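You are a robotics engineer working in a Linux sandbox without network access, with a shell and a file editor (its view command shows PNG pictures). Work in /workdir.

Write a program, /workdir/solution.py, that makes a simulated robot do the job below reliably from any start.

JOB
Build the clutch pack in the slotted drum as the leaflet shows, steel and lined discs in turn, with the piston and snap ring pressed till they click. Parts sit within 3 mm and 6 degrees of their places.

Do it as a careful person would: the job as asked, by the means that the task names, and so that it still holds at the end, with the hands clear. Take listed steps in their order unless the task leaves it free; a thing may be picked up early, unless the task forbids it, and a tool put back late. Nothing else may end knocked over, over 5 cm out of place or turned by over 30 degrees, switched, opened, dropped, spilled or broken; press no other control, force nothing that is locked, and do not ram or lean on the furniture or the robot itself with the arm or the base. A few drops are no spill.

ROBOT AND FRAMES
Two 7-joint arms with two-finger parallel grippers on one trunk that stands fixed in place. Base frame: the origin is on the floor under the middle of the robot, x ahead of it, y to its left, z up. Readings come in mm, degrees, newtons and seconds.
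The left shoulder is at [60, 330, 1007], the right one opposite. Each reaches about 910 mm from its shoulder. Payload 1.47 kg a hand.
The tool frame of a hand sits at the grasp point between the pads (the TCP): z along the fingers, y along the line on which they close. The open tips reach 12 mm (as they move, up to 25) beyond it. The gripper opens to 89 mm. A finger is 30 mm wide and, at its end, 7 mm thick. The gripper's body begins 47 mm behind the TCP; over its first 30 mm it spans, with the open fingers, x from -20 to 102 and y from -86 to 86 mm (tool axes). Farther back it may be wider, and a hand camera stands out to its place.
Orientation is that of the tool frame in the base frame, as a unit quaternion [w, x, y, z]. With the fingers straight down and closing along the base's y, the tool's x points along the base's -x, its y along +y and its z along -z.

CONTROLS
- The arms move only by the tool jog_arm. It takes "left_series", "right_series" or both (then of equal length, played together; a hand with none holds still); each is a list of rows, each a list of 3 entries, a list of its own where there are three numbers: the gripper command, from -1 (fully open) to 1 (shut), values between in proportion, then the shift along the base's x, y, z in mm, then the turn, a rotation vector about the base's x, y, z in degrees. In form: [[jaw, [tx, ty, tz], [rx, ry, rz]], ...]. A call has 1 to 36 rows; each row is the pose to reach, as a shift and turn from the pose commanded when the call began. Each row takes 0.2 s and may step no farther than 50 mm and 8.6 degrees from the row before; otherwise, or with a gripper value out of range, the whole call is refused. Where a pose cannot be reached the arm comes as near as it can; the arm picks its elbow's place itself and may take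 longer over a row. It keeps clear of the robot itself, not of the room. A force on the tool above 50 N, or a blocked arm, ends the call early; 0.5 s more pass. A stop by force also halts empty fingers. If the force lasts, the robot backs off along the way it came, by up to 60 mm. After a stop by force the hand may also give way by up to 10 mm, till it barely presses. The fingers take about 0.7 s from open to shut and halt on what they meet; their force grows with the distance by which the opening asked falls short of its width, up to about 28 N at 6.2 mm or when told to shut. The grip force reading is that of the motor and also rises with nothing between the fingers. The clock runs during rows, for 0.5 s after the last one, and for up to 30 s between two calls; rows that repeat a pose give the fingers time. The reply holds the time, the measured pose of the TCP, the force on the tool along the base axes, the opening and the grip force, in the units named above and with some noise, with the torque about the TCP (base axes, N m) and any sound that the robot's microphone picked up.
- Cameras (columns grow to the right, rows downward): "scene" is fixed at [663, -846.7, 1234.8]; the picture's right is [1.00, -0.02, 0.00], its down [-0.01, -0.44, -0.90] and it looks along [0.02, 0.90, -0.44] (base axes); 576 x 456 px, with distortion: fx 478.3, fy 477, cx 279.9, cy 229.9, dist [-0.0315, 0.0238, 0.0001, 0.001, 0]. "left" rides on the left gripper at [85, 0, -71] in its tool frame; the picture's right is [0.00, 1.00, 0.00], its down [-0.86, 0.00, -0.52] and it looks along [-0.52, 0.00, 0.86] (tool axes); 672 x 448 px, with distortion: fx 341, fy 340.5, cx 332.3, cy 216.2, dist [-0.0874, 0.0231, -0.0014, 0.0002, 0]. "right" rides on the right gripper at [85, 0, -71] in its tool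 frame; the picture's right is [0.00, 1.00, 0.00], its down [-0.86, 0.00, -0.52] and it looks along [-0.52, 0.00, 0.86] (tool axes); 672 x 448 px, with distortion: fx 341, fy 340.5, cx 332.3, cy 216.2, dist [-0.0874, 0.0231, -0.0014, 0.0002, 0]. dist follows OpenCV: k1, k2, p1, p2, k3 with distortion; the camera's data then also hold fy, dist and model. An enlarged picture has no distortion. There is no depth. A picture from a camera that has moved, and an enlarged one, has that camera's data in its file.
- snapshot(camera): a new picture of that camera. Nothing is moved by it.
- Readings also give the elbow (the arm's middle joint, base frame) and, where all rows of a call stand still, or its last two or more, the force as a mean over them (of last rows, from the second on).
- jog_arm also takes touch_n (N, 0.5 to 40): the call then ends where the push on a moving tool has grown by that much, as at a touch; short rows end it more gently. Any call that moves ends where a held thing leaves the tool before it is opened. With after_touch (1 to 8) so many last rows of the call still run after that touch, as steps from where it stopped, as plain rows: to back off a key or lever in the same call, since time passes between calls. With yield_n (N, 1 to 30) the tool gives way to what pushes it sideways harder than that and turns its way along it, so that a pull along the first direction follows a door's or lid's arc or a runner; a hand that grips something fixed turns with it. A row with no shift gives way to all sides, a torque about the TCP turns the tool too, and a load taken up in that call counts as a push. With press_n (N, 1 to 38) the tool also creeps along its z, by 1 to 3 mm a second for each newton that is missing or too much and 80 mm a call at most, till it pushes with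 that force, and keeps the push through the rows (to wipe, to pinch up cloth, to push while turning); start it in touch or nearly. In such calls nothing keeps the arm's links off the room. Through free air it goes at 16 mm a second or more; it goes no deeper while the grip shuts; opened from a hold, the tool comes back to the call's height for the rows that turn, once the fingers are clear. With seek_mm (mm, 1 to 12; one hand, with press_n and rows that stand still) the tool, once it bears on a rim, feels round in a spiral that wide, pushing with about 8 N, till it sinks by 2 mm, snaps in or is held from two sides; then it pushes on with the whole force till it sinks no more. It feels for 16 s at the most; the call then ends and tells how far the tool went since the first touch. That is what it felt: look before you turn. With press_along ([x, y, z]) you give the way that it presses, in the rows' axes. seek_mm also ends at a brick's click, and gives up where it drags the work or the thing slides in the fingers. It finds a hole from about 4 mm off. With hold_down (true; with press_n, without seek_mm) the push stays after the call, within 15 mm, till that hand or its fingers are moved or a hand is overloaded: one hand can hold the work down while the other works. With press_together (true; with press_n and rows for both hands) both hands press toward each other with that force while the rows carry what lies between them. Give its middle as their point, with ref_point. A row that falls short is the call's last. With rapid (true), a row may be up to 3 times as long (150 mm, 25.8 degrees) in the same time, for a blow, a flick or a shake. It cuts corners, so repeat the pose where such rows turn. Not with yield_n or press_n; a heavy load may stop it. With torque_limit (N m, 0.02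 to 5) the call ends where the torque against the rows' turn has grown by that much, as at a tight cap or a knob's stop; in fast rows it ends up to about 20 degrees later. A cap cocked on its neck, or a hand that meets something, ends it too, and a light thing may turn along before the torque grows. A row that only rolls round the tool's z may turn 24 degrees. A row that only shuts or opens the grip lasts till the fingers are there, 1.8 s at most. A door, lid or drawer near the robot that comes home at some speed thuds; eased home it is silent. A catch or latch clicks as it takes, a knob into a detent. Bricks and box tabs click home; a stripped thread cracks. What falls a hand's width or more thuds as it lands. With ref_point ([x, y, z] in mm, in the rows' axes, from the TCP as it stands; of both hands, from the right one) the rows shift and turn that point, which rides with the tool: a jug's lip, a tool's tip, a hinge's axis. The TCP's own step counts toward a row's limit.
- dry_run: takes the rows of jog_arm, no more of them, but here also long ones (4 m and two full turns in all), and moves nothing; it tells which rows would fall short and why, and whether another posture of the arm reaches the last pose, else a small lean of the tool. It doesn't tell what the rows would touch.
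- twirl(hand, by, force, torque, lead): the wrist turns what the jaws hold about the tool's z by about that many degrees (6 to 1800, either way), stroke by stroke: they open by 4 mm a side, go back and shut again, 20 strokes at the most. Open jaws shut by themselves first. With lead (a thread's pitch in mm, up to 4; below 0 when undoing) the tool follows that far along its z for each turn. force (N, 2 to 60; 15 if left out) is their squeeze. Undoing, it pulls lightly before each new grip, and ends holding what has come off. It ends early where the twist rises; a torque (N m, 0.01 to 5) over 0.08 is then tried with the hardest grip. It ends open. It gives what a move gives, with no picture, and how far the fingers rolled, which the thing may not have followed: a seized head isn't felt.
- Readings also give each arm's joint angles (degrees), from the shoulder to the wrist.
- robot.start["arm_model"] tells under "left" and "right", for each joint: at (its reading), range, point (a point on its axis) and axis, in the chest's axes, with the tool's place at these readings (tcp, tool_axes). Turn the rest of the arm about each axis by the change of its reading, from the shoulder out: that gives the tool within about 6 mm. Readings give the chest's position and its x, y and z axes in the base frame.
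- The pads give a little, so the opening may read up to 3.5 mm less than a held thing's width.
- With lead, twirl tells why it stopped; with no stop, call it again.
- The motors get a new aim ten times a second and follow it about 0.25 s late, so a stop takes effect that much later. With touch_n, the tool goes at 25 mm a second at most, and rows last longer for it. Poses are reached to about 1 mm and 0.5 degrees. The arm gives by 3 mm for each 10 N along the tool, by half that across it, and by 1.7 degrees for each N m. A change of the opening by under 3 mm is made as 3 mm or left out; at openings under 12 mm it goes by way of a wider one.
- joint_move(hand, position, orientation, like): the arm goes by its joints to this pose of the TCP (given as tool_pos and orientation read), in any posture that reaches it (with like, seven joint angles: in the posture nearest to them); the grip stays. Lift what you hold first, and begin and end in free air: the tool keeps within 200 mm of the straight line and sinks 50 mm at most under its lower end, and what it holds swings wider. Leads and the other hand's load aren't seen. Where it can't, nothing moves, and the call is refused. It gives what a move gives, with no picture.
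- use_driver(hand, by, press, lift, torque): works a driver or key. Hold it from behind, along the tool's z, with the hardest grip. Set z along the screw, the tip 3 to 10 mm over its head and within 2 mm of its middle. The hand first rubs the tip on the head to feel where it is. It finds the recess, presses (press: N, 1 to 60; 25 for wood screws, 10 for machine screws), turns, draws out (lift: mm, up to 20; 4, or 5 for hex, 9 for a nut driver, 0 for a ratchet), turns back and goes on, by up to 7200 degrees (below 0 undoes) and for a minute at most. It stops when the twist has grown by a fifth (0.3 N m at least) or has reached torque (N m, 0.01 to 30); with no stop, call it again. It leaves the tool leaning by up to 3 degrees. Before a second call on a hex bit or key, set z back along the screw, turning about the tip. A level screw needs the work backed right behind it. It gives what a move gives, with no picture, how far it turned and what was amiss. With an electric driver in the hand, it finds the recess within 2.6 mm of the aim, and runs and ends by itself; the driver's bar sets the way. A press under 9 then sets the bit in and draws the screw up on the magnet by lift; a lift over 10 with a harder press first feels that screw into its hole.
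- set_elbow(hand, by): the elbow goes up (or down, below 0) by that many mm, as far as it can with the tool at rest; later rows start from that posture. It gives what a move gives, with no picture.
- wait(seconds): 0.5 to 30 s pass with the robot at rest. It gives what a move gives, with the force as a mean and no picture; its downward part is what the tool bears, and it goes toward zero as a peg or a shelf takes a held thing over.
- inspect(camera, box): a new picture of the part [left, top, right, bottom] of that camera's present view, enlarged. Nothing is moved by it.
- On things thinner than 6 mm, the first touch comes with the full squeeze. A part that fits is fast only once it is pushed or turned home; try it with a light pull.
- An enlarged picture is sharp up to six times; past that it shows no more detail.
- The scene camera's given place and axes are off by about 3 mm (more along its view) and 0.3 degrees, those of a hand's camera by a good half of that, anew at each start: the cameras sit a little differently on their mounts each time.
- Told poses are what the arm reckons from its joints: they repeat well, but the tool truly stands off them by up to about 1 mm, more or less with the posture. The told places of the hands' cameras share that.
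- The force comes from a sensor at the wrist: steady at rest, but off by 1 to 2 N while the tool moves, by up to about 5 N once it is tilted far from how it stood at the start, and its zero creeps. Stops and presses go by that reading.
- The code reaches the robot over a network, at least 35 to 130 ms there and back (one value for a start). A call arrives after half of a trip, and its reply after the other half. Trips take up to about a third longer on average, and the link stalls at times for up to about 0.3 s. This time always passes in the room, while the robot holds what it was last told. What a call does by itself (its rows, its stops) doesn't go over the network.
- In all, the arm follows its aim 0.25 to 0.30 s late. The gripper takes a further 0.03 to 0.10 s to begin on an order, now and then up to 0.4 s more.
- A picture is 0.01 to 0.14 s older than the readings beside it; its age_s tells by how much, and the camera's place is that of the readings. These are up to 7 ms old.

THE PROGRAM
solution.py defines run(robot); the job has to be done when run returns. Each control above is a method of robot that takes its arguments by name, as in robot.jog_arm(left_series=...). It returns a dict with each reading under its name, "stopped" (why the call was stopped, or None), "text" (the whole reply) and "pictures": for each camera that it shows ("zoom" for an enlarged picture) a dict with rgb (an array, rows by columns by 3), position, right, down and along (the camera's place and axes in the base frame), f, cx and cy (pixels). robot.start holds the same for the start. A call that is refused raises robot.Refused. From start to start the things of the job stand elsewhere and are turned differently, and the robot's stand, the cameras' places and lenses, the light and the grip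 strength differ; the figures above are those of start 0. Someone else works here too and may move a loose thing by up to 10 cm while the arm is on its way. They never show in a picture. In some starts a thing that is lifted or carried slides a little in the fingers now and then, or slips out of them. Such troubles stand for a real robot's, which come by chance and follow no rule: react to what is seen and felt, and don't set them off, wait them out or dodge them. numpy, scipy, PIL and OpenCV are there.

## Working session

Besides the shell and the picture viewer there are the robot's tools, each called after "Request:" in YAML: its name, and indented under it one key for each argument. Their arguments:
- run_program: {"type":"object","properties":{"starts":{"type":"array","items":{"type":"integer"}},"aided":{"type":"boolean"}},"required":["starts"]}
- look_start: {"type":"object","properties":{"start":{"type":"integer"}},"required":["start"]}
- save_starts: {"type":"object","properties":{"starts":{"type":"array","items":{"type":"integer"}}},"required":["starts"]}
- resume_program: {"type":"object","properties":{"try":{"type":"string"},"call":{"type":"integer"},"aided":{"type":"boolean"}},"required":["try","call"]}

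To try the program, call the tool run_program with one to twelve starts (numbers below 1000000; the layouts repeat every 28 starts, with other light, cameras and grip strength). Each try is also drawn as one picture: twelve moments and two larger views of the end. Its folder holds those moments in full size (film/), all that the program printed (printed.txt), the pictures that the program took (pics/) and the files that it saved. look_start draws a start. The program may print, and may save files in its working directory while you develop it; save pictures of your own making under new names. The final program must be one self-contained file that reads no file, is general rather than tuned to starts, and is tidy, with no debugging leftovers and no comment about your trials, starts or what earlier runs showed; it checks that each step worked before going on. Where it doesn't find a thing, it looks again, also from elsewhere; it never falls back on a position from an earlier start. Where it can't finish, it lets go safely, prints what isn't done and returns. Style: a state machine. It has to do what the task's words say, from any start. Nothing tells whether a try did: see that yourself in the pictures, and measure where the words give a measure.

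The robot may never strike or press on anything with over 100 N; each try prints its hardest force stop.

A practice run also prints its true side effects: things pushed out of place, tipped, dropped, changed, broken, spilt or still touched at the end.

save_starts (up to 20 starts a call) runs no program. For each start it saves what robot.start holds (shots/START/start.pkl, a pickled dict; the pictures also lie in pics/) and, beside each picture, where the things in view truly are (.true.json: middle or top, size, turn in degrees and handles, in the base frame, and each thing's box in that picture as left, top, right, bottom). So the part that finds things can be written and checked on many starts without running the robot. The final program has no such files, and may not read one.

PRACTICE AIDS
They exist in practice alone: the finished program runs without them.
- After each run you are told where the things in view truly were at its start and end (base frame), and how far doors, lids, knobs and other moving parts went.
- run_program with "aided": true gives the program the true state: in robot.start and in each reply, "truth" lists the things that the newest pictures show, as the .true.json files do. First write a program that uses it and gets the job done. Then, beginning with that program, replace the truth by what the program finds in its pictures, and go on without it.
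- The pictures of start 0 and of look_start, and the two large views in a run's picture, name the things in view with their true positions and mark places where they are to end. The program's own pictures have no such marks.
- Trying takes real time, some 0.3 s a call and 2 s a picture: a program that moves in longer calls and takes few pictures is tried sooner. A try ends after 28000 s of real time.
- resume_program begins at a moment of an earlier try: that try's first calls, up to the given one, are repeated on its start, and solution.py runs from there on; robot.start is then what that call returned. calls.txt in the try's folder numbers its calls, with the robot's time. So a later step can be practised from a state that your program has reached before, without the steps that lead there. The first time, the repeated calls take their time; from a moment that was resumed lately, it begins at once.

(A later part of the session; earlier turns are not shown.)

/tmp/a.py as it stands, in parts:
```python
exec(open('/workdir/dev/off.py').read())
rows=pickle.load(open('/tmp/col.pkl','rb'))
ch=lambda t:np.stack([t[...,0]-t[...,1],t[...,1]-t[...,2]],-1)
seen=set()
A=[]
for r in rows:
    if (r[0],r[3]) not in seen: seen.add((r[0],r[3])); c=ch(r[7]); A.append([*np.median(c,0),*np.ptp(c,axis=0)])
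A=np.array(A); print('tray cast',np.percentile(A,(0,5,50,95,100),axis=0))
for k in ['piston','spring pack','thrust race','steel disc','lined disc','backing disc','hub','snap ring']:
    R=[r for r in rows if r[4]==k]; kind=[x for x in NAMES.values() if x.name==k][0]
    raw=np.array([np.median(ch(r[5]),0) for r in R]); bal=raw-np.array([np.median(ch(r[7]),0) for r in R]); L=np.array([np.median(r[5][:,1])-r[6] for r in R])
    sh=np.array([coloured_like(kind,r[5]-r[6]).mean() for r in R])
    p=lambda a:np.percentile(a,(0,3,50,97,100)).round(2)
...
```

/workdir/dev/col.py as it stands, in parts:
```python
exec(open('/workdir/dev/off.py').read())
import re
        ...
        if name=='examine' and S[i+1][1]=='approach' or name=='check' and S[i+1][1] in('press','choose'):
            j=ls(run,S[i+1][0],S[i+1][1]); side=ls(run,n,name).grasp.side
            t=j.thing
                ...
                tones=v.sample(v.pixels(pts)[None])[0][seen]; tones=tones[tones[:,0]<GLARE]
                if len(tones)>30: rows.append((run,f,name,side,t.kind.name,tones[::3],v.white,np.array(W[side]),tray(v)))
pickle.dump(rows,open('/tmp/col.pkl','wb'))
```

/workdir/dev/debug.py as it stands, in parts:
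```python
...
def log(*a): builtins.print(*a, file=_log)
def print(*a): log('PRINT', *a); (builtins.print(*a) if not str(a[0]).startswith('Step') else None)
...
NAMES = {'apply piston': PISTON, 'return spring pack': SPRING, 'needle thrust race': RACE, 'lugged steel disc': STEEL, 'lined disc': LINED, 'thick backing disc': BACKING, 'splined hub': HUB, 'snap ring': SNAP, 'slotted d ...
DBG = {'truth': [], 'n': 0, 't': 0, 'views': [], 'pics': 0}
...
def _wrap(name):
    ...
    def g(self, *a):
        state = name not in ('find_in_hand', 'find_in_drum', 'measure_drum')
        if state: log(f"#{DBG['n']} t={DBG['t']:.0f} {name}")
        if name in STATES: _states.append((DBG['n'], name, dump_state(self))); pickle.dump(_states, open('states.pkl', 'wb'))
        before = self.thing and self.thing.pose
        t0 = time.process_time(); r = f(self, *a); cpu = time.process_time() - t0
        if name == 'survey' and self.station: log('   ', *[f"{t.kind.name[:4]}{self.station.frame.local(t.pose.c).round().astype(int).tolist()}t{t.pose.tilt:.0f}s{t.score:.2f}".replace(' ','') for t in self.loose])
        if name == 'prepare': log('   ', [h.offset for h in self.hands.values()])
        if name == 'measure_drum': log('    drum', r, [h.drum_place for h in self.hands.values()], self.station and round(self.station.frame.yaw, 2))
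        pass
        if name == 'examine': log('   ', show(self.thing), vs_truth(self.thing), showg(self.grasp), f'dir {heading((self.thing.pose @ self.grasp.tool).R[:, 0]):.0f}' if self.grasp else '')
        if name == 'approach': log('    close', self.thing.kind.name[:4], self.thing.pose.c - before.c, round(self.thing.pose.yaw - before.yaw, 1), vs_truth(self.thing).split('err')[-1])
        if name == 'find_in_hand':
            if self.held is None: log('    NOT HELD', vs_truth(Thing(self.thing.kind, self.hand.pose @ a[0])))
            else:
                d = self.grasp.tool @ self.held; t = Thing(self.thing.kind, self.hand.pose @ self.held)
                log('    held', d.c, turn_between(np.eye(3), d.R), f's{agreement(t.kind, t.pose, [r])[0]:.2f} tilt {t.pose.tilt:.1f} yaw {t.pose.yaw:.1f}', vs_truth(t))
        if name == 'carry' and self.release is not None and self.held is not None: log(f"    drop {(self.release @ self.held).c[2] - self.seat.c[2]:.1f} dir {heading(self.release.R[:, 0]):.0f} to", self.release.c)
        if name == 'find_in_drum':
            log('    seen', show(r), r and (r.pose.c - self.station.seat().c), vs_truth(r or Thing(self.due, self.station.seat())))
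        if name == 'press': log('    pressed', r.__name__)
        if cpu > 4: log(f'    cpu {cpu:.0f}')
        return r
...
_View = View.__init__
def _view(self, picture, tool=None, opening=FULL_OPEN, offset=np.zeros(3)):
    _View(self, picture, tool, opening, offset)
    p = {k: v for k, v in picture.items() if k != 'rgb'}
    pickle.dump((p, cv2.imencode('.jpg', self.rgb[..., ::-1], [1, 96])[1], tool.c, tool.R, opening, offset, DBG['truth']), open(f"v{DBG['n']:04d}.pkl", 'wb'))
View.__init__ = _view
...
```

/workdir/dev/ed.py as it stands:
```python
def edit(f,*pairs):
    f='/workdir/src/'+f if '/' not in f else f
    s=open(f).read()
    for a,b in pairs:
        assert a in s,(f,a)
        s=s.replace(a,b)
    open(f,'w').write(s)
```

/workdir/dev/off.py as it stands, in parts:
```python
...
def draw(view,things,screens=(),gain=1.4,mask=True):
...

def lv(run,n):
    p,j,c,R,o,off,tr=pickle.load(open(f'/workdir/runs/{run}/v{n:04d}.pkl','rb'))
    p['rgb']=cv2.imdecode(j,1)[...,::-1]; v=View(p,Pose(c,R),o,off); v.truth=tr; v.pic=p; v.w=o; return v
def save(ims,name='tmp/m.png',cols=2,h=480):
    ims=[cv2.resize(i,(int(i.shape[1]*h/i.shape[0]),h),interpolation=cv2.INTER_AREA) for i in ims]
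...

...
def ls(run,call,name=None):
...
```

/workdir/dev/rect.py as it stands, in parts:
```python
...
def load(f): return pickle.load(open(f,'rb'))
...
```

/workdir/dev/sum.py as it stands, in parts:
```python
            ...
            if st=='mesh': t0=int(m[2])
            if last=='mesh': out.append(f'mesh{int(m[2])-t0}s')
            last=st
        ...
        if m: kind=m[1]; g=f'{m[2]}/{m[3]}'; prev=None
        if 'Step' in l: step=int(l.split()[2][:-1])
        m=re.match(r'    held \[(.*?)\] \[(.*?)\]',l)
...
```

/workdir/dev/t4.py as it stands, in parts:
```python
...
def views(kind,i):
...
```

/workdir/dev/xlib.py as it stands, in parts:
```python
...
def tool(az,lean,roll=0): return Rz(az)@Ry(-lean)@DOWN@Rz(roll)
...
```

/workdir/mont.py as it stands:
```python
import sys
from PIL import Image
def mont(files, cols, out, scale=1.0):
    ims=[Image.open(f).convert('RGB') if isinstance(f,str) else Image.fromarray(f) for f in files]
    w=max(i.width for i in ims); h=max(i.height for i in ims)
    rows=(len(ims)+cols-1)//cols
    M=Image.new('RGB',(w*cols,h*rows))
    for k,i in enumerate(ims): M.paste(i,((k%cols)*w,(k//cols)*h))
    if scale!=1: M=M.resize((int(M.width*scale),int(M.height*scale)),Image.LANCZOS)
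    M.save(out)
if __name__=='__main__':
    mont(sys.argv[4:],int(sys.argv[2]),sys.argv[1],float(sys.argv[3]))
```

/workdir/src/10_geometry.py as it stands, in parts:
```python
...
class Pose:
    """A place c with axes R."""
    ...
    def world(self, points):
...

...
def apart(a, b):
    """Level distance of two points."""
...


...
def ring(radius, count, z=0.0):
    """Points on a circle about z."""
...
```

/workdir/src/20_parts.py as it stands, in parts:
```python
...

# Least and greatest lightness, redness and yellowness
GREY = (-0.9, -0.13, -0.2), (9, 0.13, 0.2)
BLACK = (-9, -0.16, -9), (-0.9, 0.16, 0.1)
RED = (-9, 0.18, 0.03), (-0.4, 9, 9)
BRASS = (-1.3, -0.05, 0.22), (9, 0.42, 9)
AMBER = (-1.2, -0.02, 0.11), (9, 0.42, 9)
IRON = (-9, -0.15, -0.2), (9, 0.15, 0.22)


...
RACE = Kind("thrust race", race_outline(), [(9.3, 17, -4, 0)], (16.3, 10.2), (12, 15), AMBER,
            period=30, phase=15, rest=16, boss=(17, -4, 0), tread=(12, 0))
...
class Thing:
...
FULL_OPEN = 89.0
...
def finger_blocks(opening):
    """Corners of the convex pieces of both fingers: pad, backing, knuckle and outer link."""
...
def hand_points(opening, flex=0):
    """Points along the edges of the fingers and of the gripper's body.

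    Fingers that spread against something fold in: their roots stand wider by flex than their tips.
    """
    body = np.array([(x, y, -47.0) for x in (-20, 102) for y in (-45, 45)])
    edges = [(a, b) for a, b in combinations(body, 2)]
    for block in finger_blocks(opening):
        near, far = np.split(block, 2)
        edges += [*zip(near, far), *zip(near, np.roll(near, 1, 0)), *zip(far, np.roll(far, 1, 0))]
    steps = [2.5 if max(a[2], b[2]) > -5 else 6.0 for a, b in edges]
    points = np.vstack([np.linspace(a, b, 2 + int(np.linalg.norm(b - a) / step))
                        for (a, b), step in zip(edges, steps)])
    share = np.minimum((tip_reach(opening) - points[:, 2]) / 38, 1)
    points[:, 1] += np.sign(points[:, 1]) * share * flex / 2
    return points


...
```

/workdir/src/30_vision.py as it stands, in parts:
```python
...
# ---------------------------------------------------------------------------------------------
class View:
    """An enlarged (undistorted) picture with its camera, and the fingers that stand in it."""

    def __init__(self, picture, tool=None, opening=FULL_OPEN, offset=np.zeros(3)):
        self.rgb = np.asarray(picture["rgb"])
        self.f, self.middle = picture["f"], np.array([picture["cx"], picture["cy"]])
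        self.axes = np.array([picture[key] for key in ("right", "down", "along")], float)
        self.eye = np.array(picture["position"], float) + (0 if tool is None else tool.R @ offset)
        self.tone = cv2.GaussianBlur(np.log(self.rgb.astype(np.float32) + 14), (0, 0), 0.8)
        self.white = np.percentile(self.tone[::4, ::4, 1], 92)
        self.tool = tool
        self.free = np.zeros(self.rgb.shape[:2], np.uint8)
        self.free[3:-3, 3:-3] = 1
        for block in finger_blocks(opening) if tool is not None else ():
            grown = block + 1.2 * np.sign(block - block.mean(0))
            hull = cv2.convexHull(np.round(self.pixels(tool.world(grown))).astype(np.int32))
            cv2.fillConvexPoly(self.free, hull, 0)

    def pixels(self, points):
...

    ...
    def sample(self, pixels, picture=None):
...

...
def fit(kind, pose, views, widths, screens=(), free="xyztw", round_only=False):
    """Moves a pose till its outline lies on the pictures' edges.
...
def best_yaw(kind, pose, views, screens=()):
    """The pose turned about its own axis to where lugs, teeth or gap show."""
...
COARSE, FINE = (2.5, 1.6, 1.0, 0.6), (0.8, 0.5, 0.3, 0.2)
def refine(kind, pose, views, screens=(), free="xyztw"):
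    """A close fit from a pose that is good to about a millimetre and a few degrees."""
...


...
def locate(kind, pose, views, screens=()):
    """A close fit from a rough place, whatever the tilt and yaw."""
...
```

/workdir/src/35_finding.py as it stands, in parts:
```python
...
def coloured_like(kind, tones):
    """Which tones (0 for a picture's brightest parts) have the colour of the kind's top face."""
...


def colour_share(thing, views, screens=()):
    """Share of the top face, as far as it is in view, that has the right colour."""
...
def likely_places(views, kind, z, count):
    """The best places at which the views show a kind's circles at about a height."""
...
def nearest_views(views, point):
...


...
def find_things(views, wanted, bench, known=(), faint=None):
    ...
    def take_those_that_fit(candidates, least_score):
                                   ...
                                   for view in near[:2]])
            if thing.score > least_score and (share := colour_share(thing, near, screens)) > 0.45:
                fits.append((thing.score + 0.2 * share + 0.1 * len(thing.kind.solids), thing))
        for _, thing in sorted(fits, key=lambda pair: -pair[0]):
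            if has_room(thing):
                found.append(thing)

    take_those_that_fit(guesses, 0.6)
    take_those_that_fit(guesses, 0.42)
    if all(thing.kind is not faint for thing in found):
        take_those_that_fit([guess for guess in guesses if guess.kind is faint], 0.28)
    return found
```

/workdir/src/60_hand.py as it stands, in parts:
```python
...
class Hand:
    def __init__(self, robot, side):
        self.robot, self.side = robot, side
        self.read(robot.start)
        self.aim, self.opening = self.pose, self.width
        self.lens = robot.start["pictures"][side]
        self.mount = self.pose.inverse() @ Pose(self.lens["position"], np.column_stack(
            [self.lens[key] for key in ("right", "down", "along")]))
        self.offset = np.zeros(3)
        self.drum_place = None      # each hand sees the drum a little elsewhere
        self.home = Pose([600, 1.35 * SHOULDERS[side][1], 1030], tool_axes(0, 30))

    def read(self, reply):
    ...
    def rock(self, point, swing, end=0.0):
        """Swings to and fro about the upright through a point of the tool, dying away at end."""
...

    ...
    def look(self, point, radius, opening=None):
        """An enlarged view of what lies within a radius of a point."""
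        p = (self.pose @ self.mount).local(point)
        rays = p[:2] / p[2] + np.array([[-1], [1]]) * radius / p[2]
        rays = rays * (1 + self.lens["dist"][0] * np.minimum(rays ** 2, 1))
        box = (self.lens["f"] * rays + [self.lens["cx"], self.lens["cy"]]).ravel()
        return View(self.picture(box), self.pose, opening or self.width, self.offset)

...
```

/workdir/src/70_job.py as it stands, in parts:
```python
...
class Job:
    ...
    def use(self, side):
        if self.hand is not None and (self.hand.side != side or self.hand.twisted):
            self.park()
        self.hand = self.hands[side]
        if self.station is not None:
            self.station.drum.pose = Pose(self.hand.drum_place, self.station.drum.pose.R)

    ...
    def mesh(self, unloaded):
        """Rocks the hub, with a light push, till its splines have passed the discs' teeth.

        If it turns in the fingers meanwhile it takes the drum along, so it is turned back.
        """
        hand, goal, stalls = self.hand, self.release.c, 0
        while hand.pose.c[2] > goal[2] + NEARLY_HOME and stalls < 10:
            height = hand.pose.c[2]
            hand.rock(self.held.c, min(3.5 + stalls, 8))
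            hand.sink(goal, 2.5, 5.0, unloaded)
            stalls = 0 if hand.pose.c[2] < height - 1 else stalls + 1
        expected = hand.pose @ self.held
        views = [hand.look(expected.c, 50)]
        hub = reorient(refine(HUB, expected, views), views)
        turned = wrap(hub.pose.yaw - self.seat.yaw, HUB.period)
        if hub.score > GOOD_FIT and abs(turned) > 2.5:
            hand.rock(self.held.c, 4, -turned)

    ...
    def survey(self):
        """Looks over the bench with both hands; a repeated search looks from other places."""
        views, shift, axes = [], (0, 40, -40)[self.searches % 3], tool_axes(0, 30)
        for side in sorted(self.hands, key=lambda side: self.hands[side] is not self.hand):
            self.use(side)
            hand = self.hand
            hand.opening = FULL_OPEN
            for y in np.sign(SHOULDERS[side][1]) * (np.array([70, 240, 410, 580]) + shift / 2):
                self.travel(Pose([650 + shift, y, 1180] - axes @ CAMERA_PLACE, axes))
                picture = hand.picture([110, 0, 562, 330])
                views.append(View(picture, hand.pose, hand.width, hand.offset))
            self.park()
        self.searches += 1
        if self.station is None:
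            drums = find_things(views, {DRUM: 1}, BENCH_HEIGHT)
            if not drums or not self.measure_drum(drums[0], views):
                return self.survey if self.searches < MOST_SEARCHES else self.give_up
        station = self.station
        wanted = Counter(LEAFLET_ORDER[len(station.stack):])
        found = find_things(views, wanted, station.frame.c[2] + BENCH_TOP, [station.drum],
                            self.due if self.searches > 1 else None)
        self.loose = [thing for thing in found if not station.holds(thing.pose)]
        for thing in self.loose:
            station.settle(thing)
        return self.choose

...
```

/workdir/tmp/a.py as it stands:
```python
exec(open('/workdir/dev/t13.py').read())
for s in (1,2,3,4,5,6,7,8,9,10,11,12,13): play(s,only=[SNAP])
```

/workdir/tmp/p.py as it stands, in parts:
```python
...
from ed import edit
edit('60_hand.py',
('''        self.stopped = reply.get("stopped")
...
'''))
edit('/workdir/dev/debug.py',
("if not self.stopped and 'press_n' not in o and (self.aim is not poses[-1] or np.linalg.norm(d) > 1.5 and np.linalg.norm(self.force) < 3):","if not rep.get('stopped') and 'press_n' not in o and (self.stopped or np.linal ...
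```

```bash
cd /workdir; sed -i "s/side=ls(run,n,name).grasp.side/side=(j.hand or ls(run,n,name).hand).side/" dev/col.py; time OMP_NUM_THREADS=1 python3 dev/col.py 046 043 041 037; python3 /tmp/a.py
```

```text
tray cast [[-0.02  0.02  0.    0.01]
 [-0.01  0.05  0.    0.02]
 [ 0.05  0.1   0.01  0.03]
 [ 0.09  0.17  0.02  0.04]
 [ 0.17  0.22  0.03  0.06]]
piston 198 share [0.6  0.67 1.   1.   1.  ] 
   L [-0.63 -0.45 -0.17  0.03  0.07] 
   red raw [-0.05 -0.04  0.02  0.07  0.1 ] bal [-0.04 -0.04 -0.02 -0.01 -0.  ] 
   yel raw [-0.02 -0.    0.06  0.13  0.15] bal [-0.1  -0.08 -0.04 -0.01  0.01]
spring pack 182 share [0.69 0.82 1.   1.   1.  ] 
   L [-2.06 -1.94 -1.68 -1.27 -1.12] 
   red raw [-0.07 -0.03  0.01  0.1   0.14] bal [-0.07 -0.06 -0.03 -0.01  0.01] 
   yel raw [-0.17 -0.14 -0.07  0.03  0.07] bal [-0.23 -0.22 -0.17 -0.12 -0.08]
thrust race 170 share [0.44 0.66 0.83 0.94 0.97] 
   L [-0.88 -0.83 -0.53 -0.05  0.02] 
   red raw [0.09 0.1  0.26 0.35 0.41] bal [0.04 0.07 0.22 0.25 0.28] 
   yel raw [0.28 0.34 0.56 0.68 0.73] bal [0.18 0.24 0.45 0.56 0.58]
steel disc 672 share [0.64 0.8  1.   1.   1.  ] 
   L [-0.59 -0.51 -0.29 -0.11 -0.01] 
   red raw [-0.05 -0.04  0.02  0.07  0.1 ] bal [-0.04 -0.04 -0.02 -0.01  0.01] 
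   yel raw [-0.05 -0.03  0.04  0.11  0.14] bal [-0.11 -0.09 -0.06 -0.04 -0.01]
lined disc 662 share [0.62 0.8  0.8  0.93 0.97] 
   L [-2.05 -1.65 -1.32 -0.98 -0.92] 
   red raw [0.35 0.4  0.47 0.57 0.63] bal [0.32 0.38 0.42 0.46 0.48] 
   yel raw [0.16 0.22 0.35 0.46 0.54] bal [0.09 0.13 0.24 0.32 0.36]
backing disc 156 share [0.72 0.86 1.   1.   1.  ] 
   L [-2.   -1.98 -1.73 -1.55 -1.38] 
   red raw [-0.07 -0.04  0.    0.07  0.1 ] bal [-0.06 -0.05 -0.03 -0.01  0.01] 
   yel raw [-0.17 -0.16 -0.07  0.05  0.07] bal [-0.21 -0.2  -0.16 -0.09 -0.06]
hub 186 share [0.   0.16 1.   1.   1.  ] 
   L [-0.88 -0.81 -0.57  0.13  0.17] 
   red raw [-0.02  0.02  0.27  0.37  0.42] bal [-0.07 -0.03  0.23  0.25  0.27] 
   yel raw [0.03 0.11 0.65 0.75 0.81] bal [-0.07 -0.01  0.54  0.62  0.63]
snap ring 168 share [0.87 0.92 0.97 0.99 1.  ] 
   L [-0.64 -0.53 -0.36 -0.19 -0.14] 
   red raw [0.1  0.13 0.2  0.28 0.34] bal [0.07 0.09 0.14 0.17 0.18] 
   yel raw [0.62 0.67 0.77 0.87 0.92] bal [0.55 0.58 0.65 0.71 0.74]
real	0m39.950s
user	0m35.400s
sys	0m3.134s
```

```bash
cd /workdir; cat dev/surv.py; cat > /tmp/e.py <<'E'
import sys; sys.path.insert(0,'/workdir/dev')
from ed import edit
edit('20_parts.py',
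('''# Least and greatest lightness, redness and yellowness
GREY = (-0.9, -0.13, -0.2), (9, 0.13, 0.2)
BLACK = (-9, -0.16, -9), (-0.9, 0.16, 0.1)
RED = (-9, 0.18, 0.03), (-0.4, 9, 9)
BRASS = (-1.3, -0.05, 0.22), (9, 0.42, 9)
AMBER = (-1.2, -0.02, 0.11), (9, 0.42, 9)
IRON = (-9, -0.15, -0.2), (9, 0.15, 0.22)
''','''# Least and greatest lightness, redness and yellowness, as logarithms against the trays' colour
GREY = (-0.95, -0.15, -0.27), (9, 0.1, 0.12)
BLACK = (-9, -0.18, -9), (-0.85, 0.13, 0.05)
RED = (-9, 0.15, -0.05), (-0.4, 9, 9)
BRASS = (-1.3, -0.08, 0.13), (9, 0.38, 9)
AMBER = (-1.3, -0.06, 0.06), (9, 0.4, 9)
IRON = (-9, -0.18, -0.28), (9, 0.12, 0.14)
'''))
edit('30_vision.py',
('''class View:
    """An enlarged (undistorted) picture with its camera, and the fingers that stand in it."""

    def __init__(self, picture, tool=None, opening=FULL_OPEN, offset=np.zeros(3)):
''','''def tone_of(picture):
    """Logarithms of a picture's colours, with the grain smoothed away."""
    return cv2.GaussianBlur(np.log(np.asarray(picture["rgb"], np.float32) + 14), (0, 0), 0.8)


def colour_cast(pictures):
    """The tint of the pictures' bright parts, which are the trays."""
    tones = np.vstack([tone_of(picture)[::4, ::4].reshape(-1, 3) for picture in pictures])
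    low, high = np.percentile(tones[:, 1], (78, 94))
    bright = np.median(tones[(tones[:, 1] >= low) & (tones[:, 1] <= high)], 0)
    return bright - bright[1]


class View:
    """An enlarged (undistorted) picture with its camera, and the fingers that stand in it."""

    def __init__(self, picture, tool, opening, offset=(0, 0, 0), cast=(0, 0, 0)):
'''),
('''np.array(picture["position"], float) + (0 if tool is None else tool.R @ offset)
        self.tone = cv2.GaussianBlur(np.log(self.rgb.astype(np.float32) + 14), (0, 0), 0.8)
        self.white = np.percentile(self.tone[::4, ::4, 1], 92)
''','''np.array(picture["position"], float) + tool.R @ offset
        self.tone = tone_of(picture)
        self.white = np.percentile(self.tone[::4, ::4, 1], 92) + np.array(cast)
'''),
('for block in finger_blocks(opening) if tool is not None else ():','for block in finger_blocks(opening):'))
edit('60_hand.py',
('''        self.offset = np.zeros(3)
''','''        self.offset = np.zeros(3)   # of the camera against its told place
        self.cast = np.zeros(3)     # of the camera's colours
'''),
('opening or self.width, self.offset)','opening or self.width, self.offset, self.cast)'))
edit('70_job.py',
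('''            hand = self.hand
            hand.opening = FULL_OPEN
            for y in''','''            hand, pictures, poses = self.hand, [], []
            hand.opening = FULL_OPEN
            for y in'''),
('''                picture = hand.picture([110, 0, 562, 330])
                views.append(View(picture, hand.pose, hand.width, hand.offset))
''','''                pictures.append(hand.picture([110, 0, 562, 330]))
                poses.append(hand.pose)
            hand.cast = colour_cast(pictures)
            views += [View(picture, pose, hand.width, hand.offset, hand.cast)
                      for picture, pose in zip(pictures, poses)]
'''))
edit('/workdir/dev/debug.py',
('''def _view(self, picture, tool=None, opening=FULL_OPEN, offset=np.zeros(3)):
    _View(self, picture, tool, opening, offset)
    p = {k: v for k, v in picture.items() if k != 'rgb'}
''','''_picture = Hand.picture
def _pic(self, box):
    p = _picture(self, box); p['n'] = DBG['n']; p['truth'] = DBG['truth']; return p
Hand.picture = _pic
def _view(self, picture, tool, opening, offset=np.zeros(3), cast=np.zeros(3)):
    _View(self, picture, tool, opening, offset, cast)
    p = {k: v for k, v in picture.items() if k not in ('rgb', 'truth')}; p['cast'] = cast
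'''),('''offset, DBG['truth']), open(f"v{DBG['n']:04d}.pkl", 'wb'))''','''offset, picture['truth']), open(f"v{picture['n']:04d}.pkl", 'wb'))'''),
("[h.offset for h in self.hands.values()])","[h.offset for h in self.hands.values()])\n        if name == 'survey' and self.searches == 1: log('    cast', [np.round(100 * h.cast) for h in self.hands.values()])"))
edit('/workdir/dev/off.py',
('''def lv(run,n):
''','''_casts={}
def cast_of(run,tool,off):
    if run not in _casts:
        P={}
        for f in sorted(glob.glob(f'/workdir/runs/{run}/v*.pkl'))[:14]:
            p,j,c,R,o,of,tr=pickle.load(open(f,'rb')); p['rgb']=cv2.imdecode(j,1)[...,::-1]
            if abs(p['position'][2]-1180)<8: P.setdefault(tuple(of),[]).append(p)
        _casts[run]={k:colour_cast(v) for k,v in P.items()}
    return _casts[run].get(tuple(off),np.zeros(3))
def lv(run,n):
'''),('v=View(p,Pose(c,R),o,off);',"v=View(p,Pose(c,R),o,off,p['cast'] if 'cast' in p else cast_of(run,c,off));"))
edit('/workdir/dev/col.py',('tones[::3],v.white,','tones[::3],v.white,'))
E
python3 /tmp/e.py; OMP_NUM_THREADS=1 python3 dev/col.py 046 043 041 037;  cat > /tmp/a.py <<'E'
exec(open('/workdir/dev/off.py').read())
rows=pickle.load(open('/tmp/col.pkl','rb'))
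ch=lambda t:np.stack([t[...,1],t[...,0]-t[...,1],t[...,1]-t[...,2]],-1)
p=lambda a:np.percentile(a,(0,3,50,97,100)).round(2)
print('white',p([np.exp(r[6][1])-14 for r in rows]))
for k in ['piston','spring pack','thrust race','steel disc','lined disc','backing disc','hub','snap ring']:
    R=[r for r in rows if r[4]==k]; kind=[x for x in NAMES.values() if x.name==k][0]
    bal=np.array([np.median(ch(r[5]-r[6]),0) for r in R])
    sh=np.array([coloured_like(kind,r[5]-r[6]).mean() for r in R])
    print(k,len(R),'share',p(sh),'L',p(bal[:,0]),'red',p(bal[:,1]),'yel',p(bal[:,2]),[(r[0][-8:],r[1],r[2]) for r,s in zip(R,sh) if s<.55])
E
python3 /tmp/a.py
```

```text
exec(open('/workdir/dev/off.py').read())
from multiprocessing import Pool
def one(run):
    ns=sorted(int(f[-8:-4]) for f in glob.glob(f'runs/{run}/v*.pkl'))
    S=pickle.load(open(f'runs/{run}/states.pkl','rb')); c=[s[0] for s in S if s[1]=='choose'][0]; st=ls(run,c,'choose').station
    s0=[s[0] for s in S if s[1]=='survey'][0]
    views=[lv(run,n) for n in ns if n>s0][:8]
    truth={(u['name'],*u['centre']):u for v in views for u in v.truth if u['name'] in NAMES and 'drum' not in u['name']}
    t0=time.time(); found=find_things(views,Counter(LEAFLET_ORDER),st.frame.c[2]+BENCH_TOP,[st.drum]); out=[]; errs=[]; low=1
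    for t in found:
        mid=t.pose.world([0,0,-t.kind.height/2]); c=[k for k in truth if NAMES[k[0]] is t.kind and np.linalg.norm(mid-k[1:])<7]
        if c: u=truth.pop(c[0]); errs.append([*(mid-u['centre']),t.pose.tilt-u['tilt'],t.score,LOOSE_KINDS.index(t.kind)]); low=min(low,t.score)
        else: out.append(f'FALSE {t.kind.name[:4]} {mid.round()} s{t.score:.2f}')
    out+=[f'miss {k[0][:9]}' for k in truth]
    return run,out,errs,low,time.time()-t0
if __name__=='__main__':
    runs=[r.split('/')[-1] for a in sys.argv[1:] for r in sorted(glob.glob(f'runs/{a}_start*'))]
    R=Pool(2).map(one,runs,1)
    for r,o,e,low,t in R:
        if 'FALSE' in str(o): print(r,f'low {low:.2f}',*o,sep='|')
    E=np.vstack([r[2] for r in R])
    for k,kind in enumerate(LOOSE_KINDS): e=E[E[:,5]==k]; print(kind.name,len(e),'max err',np.abs(e[:,:4]).max(0),'scores',np.sort(e[:,4])[:5],np.median(e[:,4]).round(2))
    print('err sd',E.std(0),'max',np.abs(E).max(0),'lowest',np.sort([r[3] for r in R])[:8],'cpu',np.mean([r[4] for r in R]))
white [117.11 142.05 188.66 233.16 254.26]
piston 198 share [0.64 0.7  1.   1.   1.  ] L [-0.63 -0.45 -0.17  0.03  0.07] red [-0.04 -0.04 -0.02 -0.    0.  ] yel [-0.1  -0.09 -0.03 -0.    0.01] []
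spring pack 182 share [0.8  0.87 1.   1.   1.  ] L [-2.06 -1.94 -1.68 -1.27 -1.12] red [-0.07 -0.06 -0.03 -0.    0.01] yel [-0.22 -0.21 -0.17 -0.11 -0.07] []
thrust race 170 share [0.51 0.64 0.8  0.86 0.87] L [-0.88 -0.83 -0.53 -0.05  0.02] red [0.04 0.08 0.22 0.26 0.28] yel [0.19 0.24 0.46 0.55 0.59] [('_start58', 205, 'check'), ('_start62', 192, 'check')]
steel disc 672 share [0.64 0.82 1.   1.   1.  ] L [-0.59 -0.51 -0.29 -0.11 -0.01] red [-0.04 -0.03 -0.02 -0.01  0.01] yel [-0.1  -0.08 -0.06 -0.03 -0.01] []
lined disc 662 share [0.61 0.77 0.8  0.92 0.97] L [-2.05 -1.65 -1.32 -0.98 -0.92] red [0.33 0.39 0.43 0.47 0.48] yel [0.09 0.14 0.24 0.32 0.35] []
backing disc 156 share [0.81 0.9  1.   1.   1.  ] L [-2.   -1.98 -1.73 -1.55 -1.38] red [-0.07 -0.06 -0.03 -0.01  0.01] yel [-0.2  -0.2  -0.16 -0.09 -0.06] []
hub 186 share [0.   0.07 1.   1.   1.  ] L [-0.88 -0.81 -0.57  0.13  0.17] red [-0.06 -0.02  0.24  0.26  0.27] yel [-0.06 -0.02  0.55  0.62  0.63] [('tart1010', 584, 'check'), ('_start31', 625, 'check'), ('_start32', 616, 'check'), ('_start33', 614, 'check'), ('_start38', 692, 'check'), ('_start39', 625, 'check'), ('_start58', 628, 'check'), ('_start59', 594, 'check'), ('_start61', 602, 'check'), ('_start67', 599, 'check'), ('_start97', 737, 'check'), ('start114', 600, 'check'), ('start115', 602, 'check'), ('start117', 611, 'check'), ('start118', 676, 'check'), ('start125', 595, 'check')]
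snap ring 168 share [0.87 0.92 0.97 0.99 1.  ] L [-0.64 -0.53 -0.36 -0.19 -0.14] red [0.07 0.1  0.15 0.18 0.18] yel [0.56 0.58 0.66 0.72 0.75] []
```

```bash
cd /workdir; echo "LOOSE_KINDS = (PISTON, SPRING, RACE, STEEL, LINED, BACKING, HUB, SNAP)" >> dev/off.py; sed -i "s/if 'FALSE' in str(o): print/if o: print/" dev/surv.py; time OMP_NUM_THREADS=1 python3 dev/surv.py 046 041
```

```text
046_start116|low 0.56|miss lugged st
046_start117|low 0.45|miss lugged st
046_start118|low 0.51|FALSE stee [625. 103. 754.] s0.65|miss needle th|miss lugged st
046_start119|low 0.53|miss lugged st
046_start120|low 0.51|miss lugged st
041_start57|low 0.45|miss needle th
041_start60|low 0.48|miss lugged st
041_start61|low 0.50|FALSE stee [627. 153. 753.] s0.61|miss lugged st
041_start62|low 0.44|miss lugged st
041_start63|low 0.53|FALSE stee [762. 102. 753.] s0.59|miss lugged st
041_start64|low 0.51|miss lugged st
piston 24 max err [ 3.11  2.36  1.43 10.87] scores [0.45 0.46 0.57 0.59 0.63] 0.72
spring pack 24 max err [1.86 1.88 2.27 4.7 ] scores [0.61 0.63 0.64 0.65 0.65] 0.7
thrust race 22 max err [ 2.13  2.67  3.57 13.38] scores [0.44 0.48 0.48 0.48 0.5 ] 0.52
steel disc 86 max err [1.53 2.52 2.63 3.84] scores [0.5  0.51 0.54 0.57 0.59] 0.72
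lined disc 96 max err [2.05 3.86 2.18 4.79] scores [0.57 0.59 0.59 0.61 0.61] 0.72
backing disc 24 max err [1.88 2.54 1.57 1.76] scores [0.63 0.64 0.68 0.7  0.71] 0.75
hub 24 max err [1.83 3.91 2.07 2.98] scores [0.5  0.51 0.51 0.52 0.53] 0.58
snap ring 24 max err [ 1.53  3.65  6.85 12.03] scores [0.45 0.58 0.61 0.63 0.63] 0.71
err sd [0.88 1.1  1.02 2.08 0.09 1.79] max [ 3.11  3.91  6.85 13.38  0.84  7.  ] lowest [0.44 0.45 0.45 0.46 0.48 0.48 0.5  0.5 ] cpu 29.916858812173206
real	6m17.264s
user	12m1.306s
sys	0m10.925s
```

```bash
cd /workdir; cat > /tmp/a.py <<'E'
exec(open('/workdir/dev/off.py').read())
ims=[]
for run in ('046_start118','041_start57'):
    ns=sorted(int(f[-8:-4]) for f in glob.glob(f'runs/{run}/v*.pkl'))
    S=pickle.load(open(f'runs/{run}/states.pkl','rb')); c=[s[0] for s in S if s[1]=='choose'][0]; st=ls(run,c,'choose').station
    s0=[s[0] for s in S if s[1]=='survey'][0]
    views=[lv(run,n) for n in ns if n>s0][:8]
    u=[u for v in views for u in v.truth if 'race' in u['name']][0]
    pl=likely_places(views,RACE,766,9); print(u['centre'],[round(apart(p.c,u['centre'])) for p in pl])
    g=min(pl,key=lambda p:apart(p.c,u['centre'])); near=nearest_views(views,g.c)
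    t=locate(RACE,g,near); print(t.pose.c,t.pose.tilt,t.score,[refine(RACE,t.pose,[v],(),'xy').score for v in near],[colour_share(t,[v]) for v in near])
    for v in near[:3]:
        x,y=v.pixels(t.pose.c).astype(int); ims.append(draw(v,[],gain=1)[max(y-40,0):y+40,max(x-40,0):x+40])
save(ims,cols=3,h=300)
E
python3 /tmp/a.py; grep -A1 " survey" runs/046_start118/log.txt runs/041_start57/log.txt | grep -o "thru[^ ]*"; grep -c thru runs/041_start57/log.txt
```

```text
[590.0, -92.0, 764.0] [1, 382, 392, 403, 200, 369, 315, 290, 192]
[590.99 -91.79 763.96] 13.773273380160685 0.4524065857085287 [0.43551874852176053, 0.462470861002066, 0.4758761951305693, 0.4222595736215158, 0.38886068962381404] [0.42142857142857143, 0.3464285714285714, 0.6521739130434783, 0.2807017543859649, 0.34177215189873417]
[590.0, 8.0, 764.0] [432, 421, 445, 1, 303, 290, 275, 271, 331]
[591.75   7.82 764.89] 9.64481196095048 0.4646483308335573 [0.40618827297790505, 0.5004448676019931, 0.4157310920259904, 0.4986751142197659] [0.40714285714285714, 0.4714285714285714, 0.3535714285714286, 0.45]
thru[-153,-42,-57]t17s0.43
5
```

View /workdir/tmp/m.png

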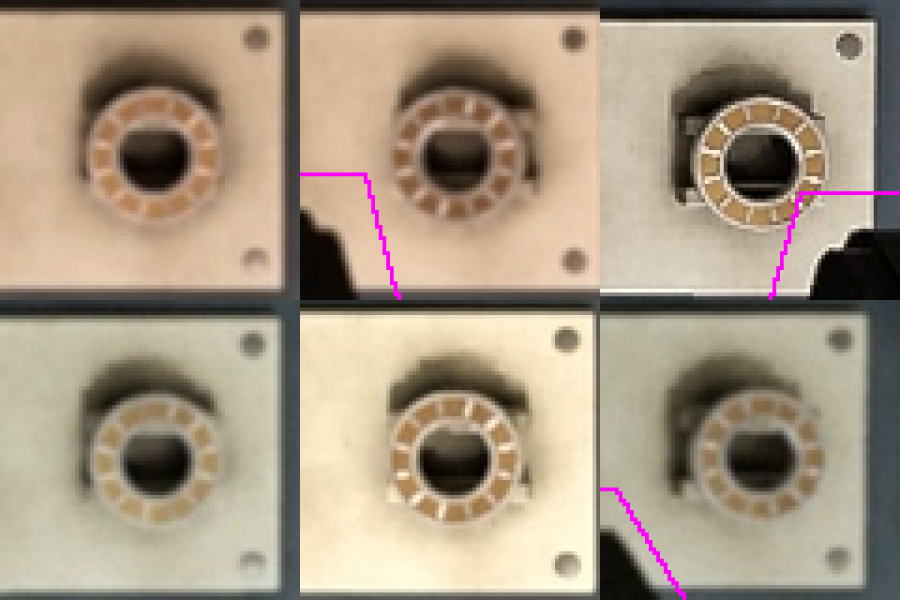

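```bash
cd /workdir; cat > /tmp/a.py <<'E'
exec(open('/workdir/dev/off.py').read())
for d in sorted(glob.glob('runs/046_*')+glob.glob('runs/041_*')):
    run=d[5:]
    ns=sorted(int(f[-8:-4]) for f in glob.glob(f'runs/{run}/v*.pkl'))
    S=pickle.load(open(f'runs/{run}/states.pkl','rb'))
    s0=[s[0] for s in S if s[1]=='survey'][0]
    views=[lv(run,n) for n in [n for n in ns if n>s0][:8]]
    u=[u for v in views for u in v.truth if 'race' in u['name']][0]
    pl=likely_places(views,RACE,766,9)
    g=min(pl,key=lambda p:apart(p.c,u['centre'])); near=nearest_views(views,g.c)
    t=locate(RACE,g,near); sc=lambda t:np.mean([refine(RACE,t.pose,[v],(),'xy').score for v in near[:2]])
    l=refine(RACE,best_yaw(RACE,fit(RACE,g,near,COARSE,(),'xyz',True),near),near,(),'xyzw')
    ps=lambda t:np.mean([colour_share(refine(RACE,t.pose,[v],(),'xy'),[v]) for v in near[:2]])
    print(run[-8:],pl.index(g),f'free t{t.pose.tilt:4.1f} z{t.pose.c[2]:.0f} {t.score:.2f} {sc(t):.2f} col {colour_share(t,near):.2f} {ps(t):.2f} | level z{l.pose.c[2]:.0f} {l.score:.2f} {sc(l):.2f} col {colour_share(l,near):.2f} {ps(l):.2f} | guess col {colour_share(Thing(RACE,g),near):.2f}')
E
OMP_NUM_THREADS=1 python3 /tmp/a.py
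```

```text
_start56 0 free t 2.3 z765 0.58 0.57 col 0.82 0.84 | level z765 0.57 0.57 col 0.83 0.84 | guess col 0.82
_start57 3 free t 9.6 z765 0.46 0.45 col 0.42 0.46 | level z766 0.46 0.46 col 0.46 0.50 | guess col 0.51
_start58 0 free t10.3 z766 0.48 0.56 col 0.85 0.88 | level z766 0.48 0.53 col 0.88 0.89 | guess col 0.87
_start59 0 free t 9.1 z765 0.51 0.53 col 0.84 0.87 | level z767 0.50 0.52 col 0.87 0.86 | guess col 0.86
_start60 0 free t 7.3 z764 0.50 0.48 col 0.67 0.63 | level z766 0.50 0.48 col 0.73 0.64 | guess col 0.75
_start61 0 free t 5.7 z763 0.50 0.50 col 0.79 0.84 | level z764 0.49 0.50 col 0.80 0.82 | guess col 0.78
_start62 0 free t 9.3 z767 0.46 0.44 col 0.56 0.51 | level z767 0.45 0.44 col 0.56 0.57 | guess col 0.68
_start63 0 free t 1.3 z765 0.52 0.53 col 0.85 0.82 | level z765 0.53 0.52 col 0.84 0.81 | guess col 0.80
_start64 0 free t 4.1 z767 0.48 0.51 col 0.85 0.92 | level z766 0.47 0.52 col 0.83 0.93 | guess col 0.73
_start65 0 free t 5.1 z763 0.48 0.54 col 0.69 0.84 | level z764 0.47 0.54 col 0.73 0.84 | guess col 0.83
_start66 0 free t 4.8 z765 0.56 0.60 col 0.94 0.98 | level z765 0.55 0.62 col 0.93 0.97 | guess col 0.91
_start67 0 free t 3.8 z762 0.51 0.57 col 0.79 0.87 | level z763 0.52 0.57 col 0.80 0.86 | guess col 0.80
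start112 2 free t 8.2 z765 0.48 0.49 col 0.54 0.62 | level z766 0.48 0.48 col 0.60 0.68 | guess col 0.63
start113 0 free t 1.7 z767 0.53 0.54 col 0.83 0.88 | level z768 0.54 0.53 col 0.86 0.88 | guess col 0.80
start114 0 free t 8.7 z763 0.49 0.52 col 0.72 0.79 | level z764 0.48 0.52 col 0.73 0.79 | guess col 0.73
start115 0 free t 3.5 z765 0.53 0.51 col 0.78 0.77 | level z766 0.51 0.51 col 0.81 0.80 | guess col 0.80
start116 0 free t20.5 z766 0.51 0.55 col 0.74 0.91 | level z768 0.51 0.57 col 0.81 0.91 | guess col 0.75
start117 0 free t 9.1 z766 0.49 0.47 col 0.64 0.68 | level z766 0.48 0.47 col 0.66 0.72 | guess col 0.70
start118 0 free t13.8 z764 0.45 0.45 col 0.44 0.37 | level z766 0.44 0.44 col 0.49 0.39 | guess col 0.52
start119 0 free t10.5 z764 0.53 0.53 col 0.67 0.65 | level z765 0.53 0.54 col 0.72 0.66 | guess col 0.67
start120 0 free t 1.9 z766 0.50 0.51 col 0.92 0.94 | level z766 0.51 0.52 col 0.92 0.94 | guess col 0.95
start121 0 free t 4.4 z767 0.50 0.50 col 0.69 0.66 | level z766 0.49 0.50 col 0.69 0.67 | guess col 0.71
start124 0 free t 1.5 z767 0.54 0.54 col 0.90 0.91 | level z767 0.54 0.54 col 0.91 0.91 | guess col 0.87
start125 0 free t 8.1 z763 0.50 0.51 col 0.64 0.63 | level z764 0.49 0.50 col 0.67 0.65 | guess col 0.61
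```

```bash
cd /workdir; cat > /tmp/a.py <<'E'
exec(open('/workdir/dev/off.py').read())
for run in ('046_start118','041_start57','041_start62','046_start112','046_start120'):
    ns=sorted(int(f[-8:-4]) for f in glob.glob(f'runs/{run}/v*.pkl'))
    S=pickle.load(open(f'runs/{run}/states.pkl','rb'))
    s0=[s[0] for s in S if s[1]=='survey'][0]
    views=[lv(run,n) for n in [n for n in ns if n>s0][:8]]
    u=[u for v in views for u in v.truth if 'race' in u['name']][0]
    g=min(likely_places(views,RACE,766,9),key=lambda p:apart(p.c,u['centre'])); near=nearest_views(views,g.c)
    for v in near[:2]:
        t=refine(RACE,g,[v],(),'xy'); out=[]
        for rr in ((12,13.5,15),(24,26,28)):
            pts=t.pose.world(np.vstack([ring(r,90) for r in rr])); T=v.sample(v.pixels(pts)[None])[0]-v.white
            c=np.stack([T[:,1],T[:,0]-T[:,1],T[:,1]-T[:,2]],1); out.append(np.percentile(c,(15,50,85),axis=0).T.round(2).tolist())
        print(run[-8:],(v.white-v.white[1]).round(2),*out)
E
OMP_NUM_THREADS=1 python3 /tmp/a.py
```

```text
start118 [ 0.17  0.   -0.19] [[-0.3, -0.22, -0.13], [0.04, 0.08, 0.11], [-0.0, 0.05, 0.11]] [[-0.24, 0.01, 0.07], [-0.03, -0.02, 0.0], [-0.04, -0.02, 0.01]]
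start118 [ 0.17  0.   -0.19] [[-0.57, -0.45, -0.3], [0.03, 0.07, 0.12], [-0.03, 0.02, 0.09]] [[-0.29, -0.01, 0.04], [-0.03, -0.02, 0.0], [-0.04, -0.02, 0.02]]
_start57 [ 0.03  0.   -0.16] [[-0.28, -0.19, -0.11], [0.05, 0.07, 0.1], [0.0, 0.05, 0.12]] [[-0.09, 0.02, 0.06], [-0.02, -0.01, 0.0], [-0.05, -0.03, 0.0]]
_start57 [ 0.09  0.   -0.2 ] [[-0.44, -0.31, -0.19], [0.04, 0.09, 0.13], [-0.01, 0.06, 0.16]] [[-0.08, 0.04, 0.09], [-0.03, -0.02, -0.0], [-0.05, -0.03, -0.01]]
_start62 [ 0.06  0.   -0.09] [[-0.27, -0.2, -0.12], [0.05, 0.07, 0.1], [0.04, 0.1, 0.15]] [[-0.17, 0.01, 0.05], [-0.02, -0.01, 0.0], [-0.02, -0.01, 0.02]]
_start62 [ 0.06  0.   -0.09] [[-0.52, -0.41, -0.31], [0.04, 0.08, 0.12], [0.01, 0.05, 0.11]] [[-0.17, -0.01, 0.03], [-0.01, -0.01, 0.01], [-0.02, -0.01, 0.01]]
start112 [ 0.06  0.   -0.14] [[-0.2, -0.12, -0.06], [0.04, 0.06, 0.09], [0.03, 0.08, 0.15]] [[-0.12, 0.01, 0.07], [-0.02, -0.01, 0.01], [-0.04, -0.02, 0.02]]
start112 [ 0.07  0.   -0.16] [[-0.41, -0.3, -0.17], [0.05, 0.09, 0.14], [0.03, 0.1, 0.2]] [[-0.09, 0.02, 0.08], [-0.02, -0.01, 0.0], [-0.04, -0.01, 0.02]]
start120 [ 0.01  0.   -0.05] [[-0.78, -0.69, -0.56], [0.08, 0.11, 0.16], [0.1, 0.17, 0.26]] [[-0.7, -0.53, -0.38], [0.01, 0.02, 0.03], [0.06, 0.07, 0.09]]
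start120 [ 0.01  0.   -0.05] [[-0.63, -0.54, -0.41], [0.09, 0.12, 0.15], [0.09, 0.16, 0.25]] [[-0.53, -0.38, -0.26], [0.01, 0.01, 0.02], [0.04, 0.06, 0.08]]
```

```bash
cd /workdir; cat > /tmp/e.py <<'E'
import sys; sys.path.insert(0,'/workdir/dev')
from ed import edit
edit('20_parts.py',('AMBER = (-1.3, -0.06, 0.06), (9, 0.4, 9)','AMBER = (-1.3, 0.015, -0.04), (9, 0.4, 9)'))
edit('35_finding.py',('take_those_that_fit(guesses, 0.42)','take_those_that_fit(guesses, 0.4)'))
E
python3 /tmp/e.py; cat > /tmp/a.py <<'E'
exec(open('/workdir/dev/off.py').read())
rows=pickle.load(open('/tmp/col.pkl','rb'))
R=[r for r in rows if r[4]=='thrust race']
print(np.sort([coloured_like(RACE,r[5]-r[6]).mean() for r in R])[:12])
E
python3 /tmp/a.py; time OMP_NUM_THREADS=1 python3 dev/surv.py 046 041
```

```text
[0.51 0.52 0.54 0.56 0.57 0.58 0.59 0.62 0.63 0.63 0.65 0.67]
046_start116|low 0.56|miss lugged st
046_start117|low 0.45|miss lugged st
046_start118|low 0.45|FALSE stee [625. 103. 754.] s0.65|miss lugged st
046_start119|low 0.53|miss lugged st
046_start120|low 0.51|miss lugged st
041_start60|low 0.48|miss lugged st
041_start61|low 0.50|FALSE stee [627. 153. 753.] s0.61|miss lugged st
041_start62|low 0.44|miss lugged st
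041_start63|low 0.53|FALSE stee [762. 102. 753.] s0.59|miss lugged st
041_start64|low 0.51|miss lugged st
piston 24 max err [ 3.11  2.36  1.43 10.87] scores [0.45 0.46 0.57 0.59 0.63] 0.72
spring pack 24 max err [1.86 1.88 2.27 4.7 ] scores [0.61 0.63 0.64 0.65 0.65] 0.7
thrust race 24 max err [ 2.13  2.67  3.58 13.38] scores [0.44 0.45 0.45 0.48 0.48] 0.52
steel disc 86 max err [1.53 2.52 2.63 3.84] scores [0.5  0.51 0.54 0.57 0.59] 0.72
lined disc 96 max err [2.05 3.86 2.18 4.79] scores [0.57 0.59 0.59 0.61 0.61] 0.72
backing disc 24 max err [1.88 2.54 1.57 1.76] scores [0.63 0.64 0.68 0.7  0.71] 0.75
hub 24 max err [1.83 3.91 2.07 2.98] scores [0.5  0.51 0.51 0.52 0.53] 0.58
snap ring 24 max err [ 1.53  3.65  6.85 12.03] scores [0.45 0.58 0.61 0.63 0.63] 0.71
err sd [0.88 1.1  1.02 2.3  0.09 1.79] max [ 3.11  3.91  6.85 13.38  0.84  7.  ] lowest [0.44 0.45 0.45 0.45 0.46 0.48 0.48 0.5 ] cpu 28.544701049725216
real	6m0.361s
user	11m30.564s
sys	0m10.316s
```

```bash
cd /workdir; cat > /tmp/e.py <<'E'
import sys; sys.path.insert(0,'/workdir/dev')
from ed import edit
edit('70_job.py',('hand.rock(self.held.c, min(3.5 + stalls, 8))','hand.rock(self.held.c, min(5.5 + 1.5 * stalls, 10))'))
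edit('/workdir/dev/sum.py',("if last=='mesh': out.append(f'mesh{int(m[2])-t0}s')","if last=='mesh': out.append(f'mesh{int(m[2])-t0}s{rocks}')\n            rocks=[]"),
("        if 'Step' in l:","        if l.startswith('    rock'): rocks.append(float(l.split()[2]) or float(l.split()[1]))\n        if 'Step' in l:"))
E
python3 /tmp/e.py; bash dev/build.sh
```

```text
1770 /workdir/solution.py
```

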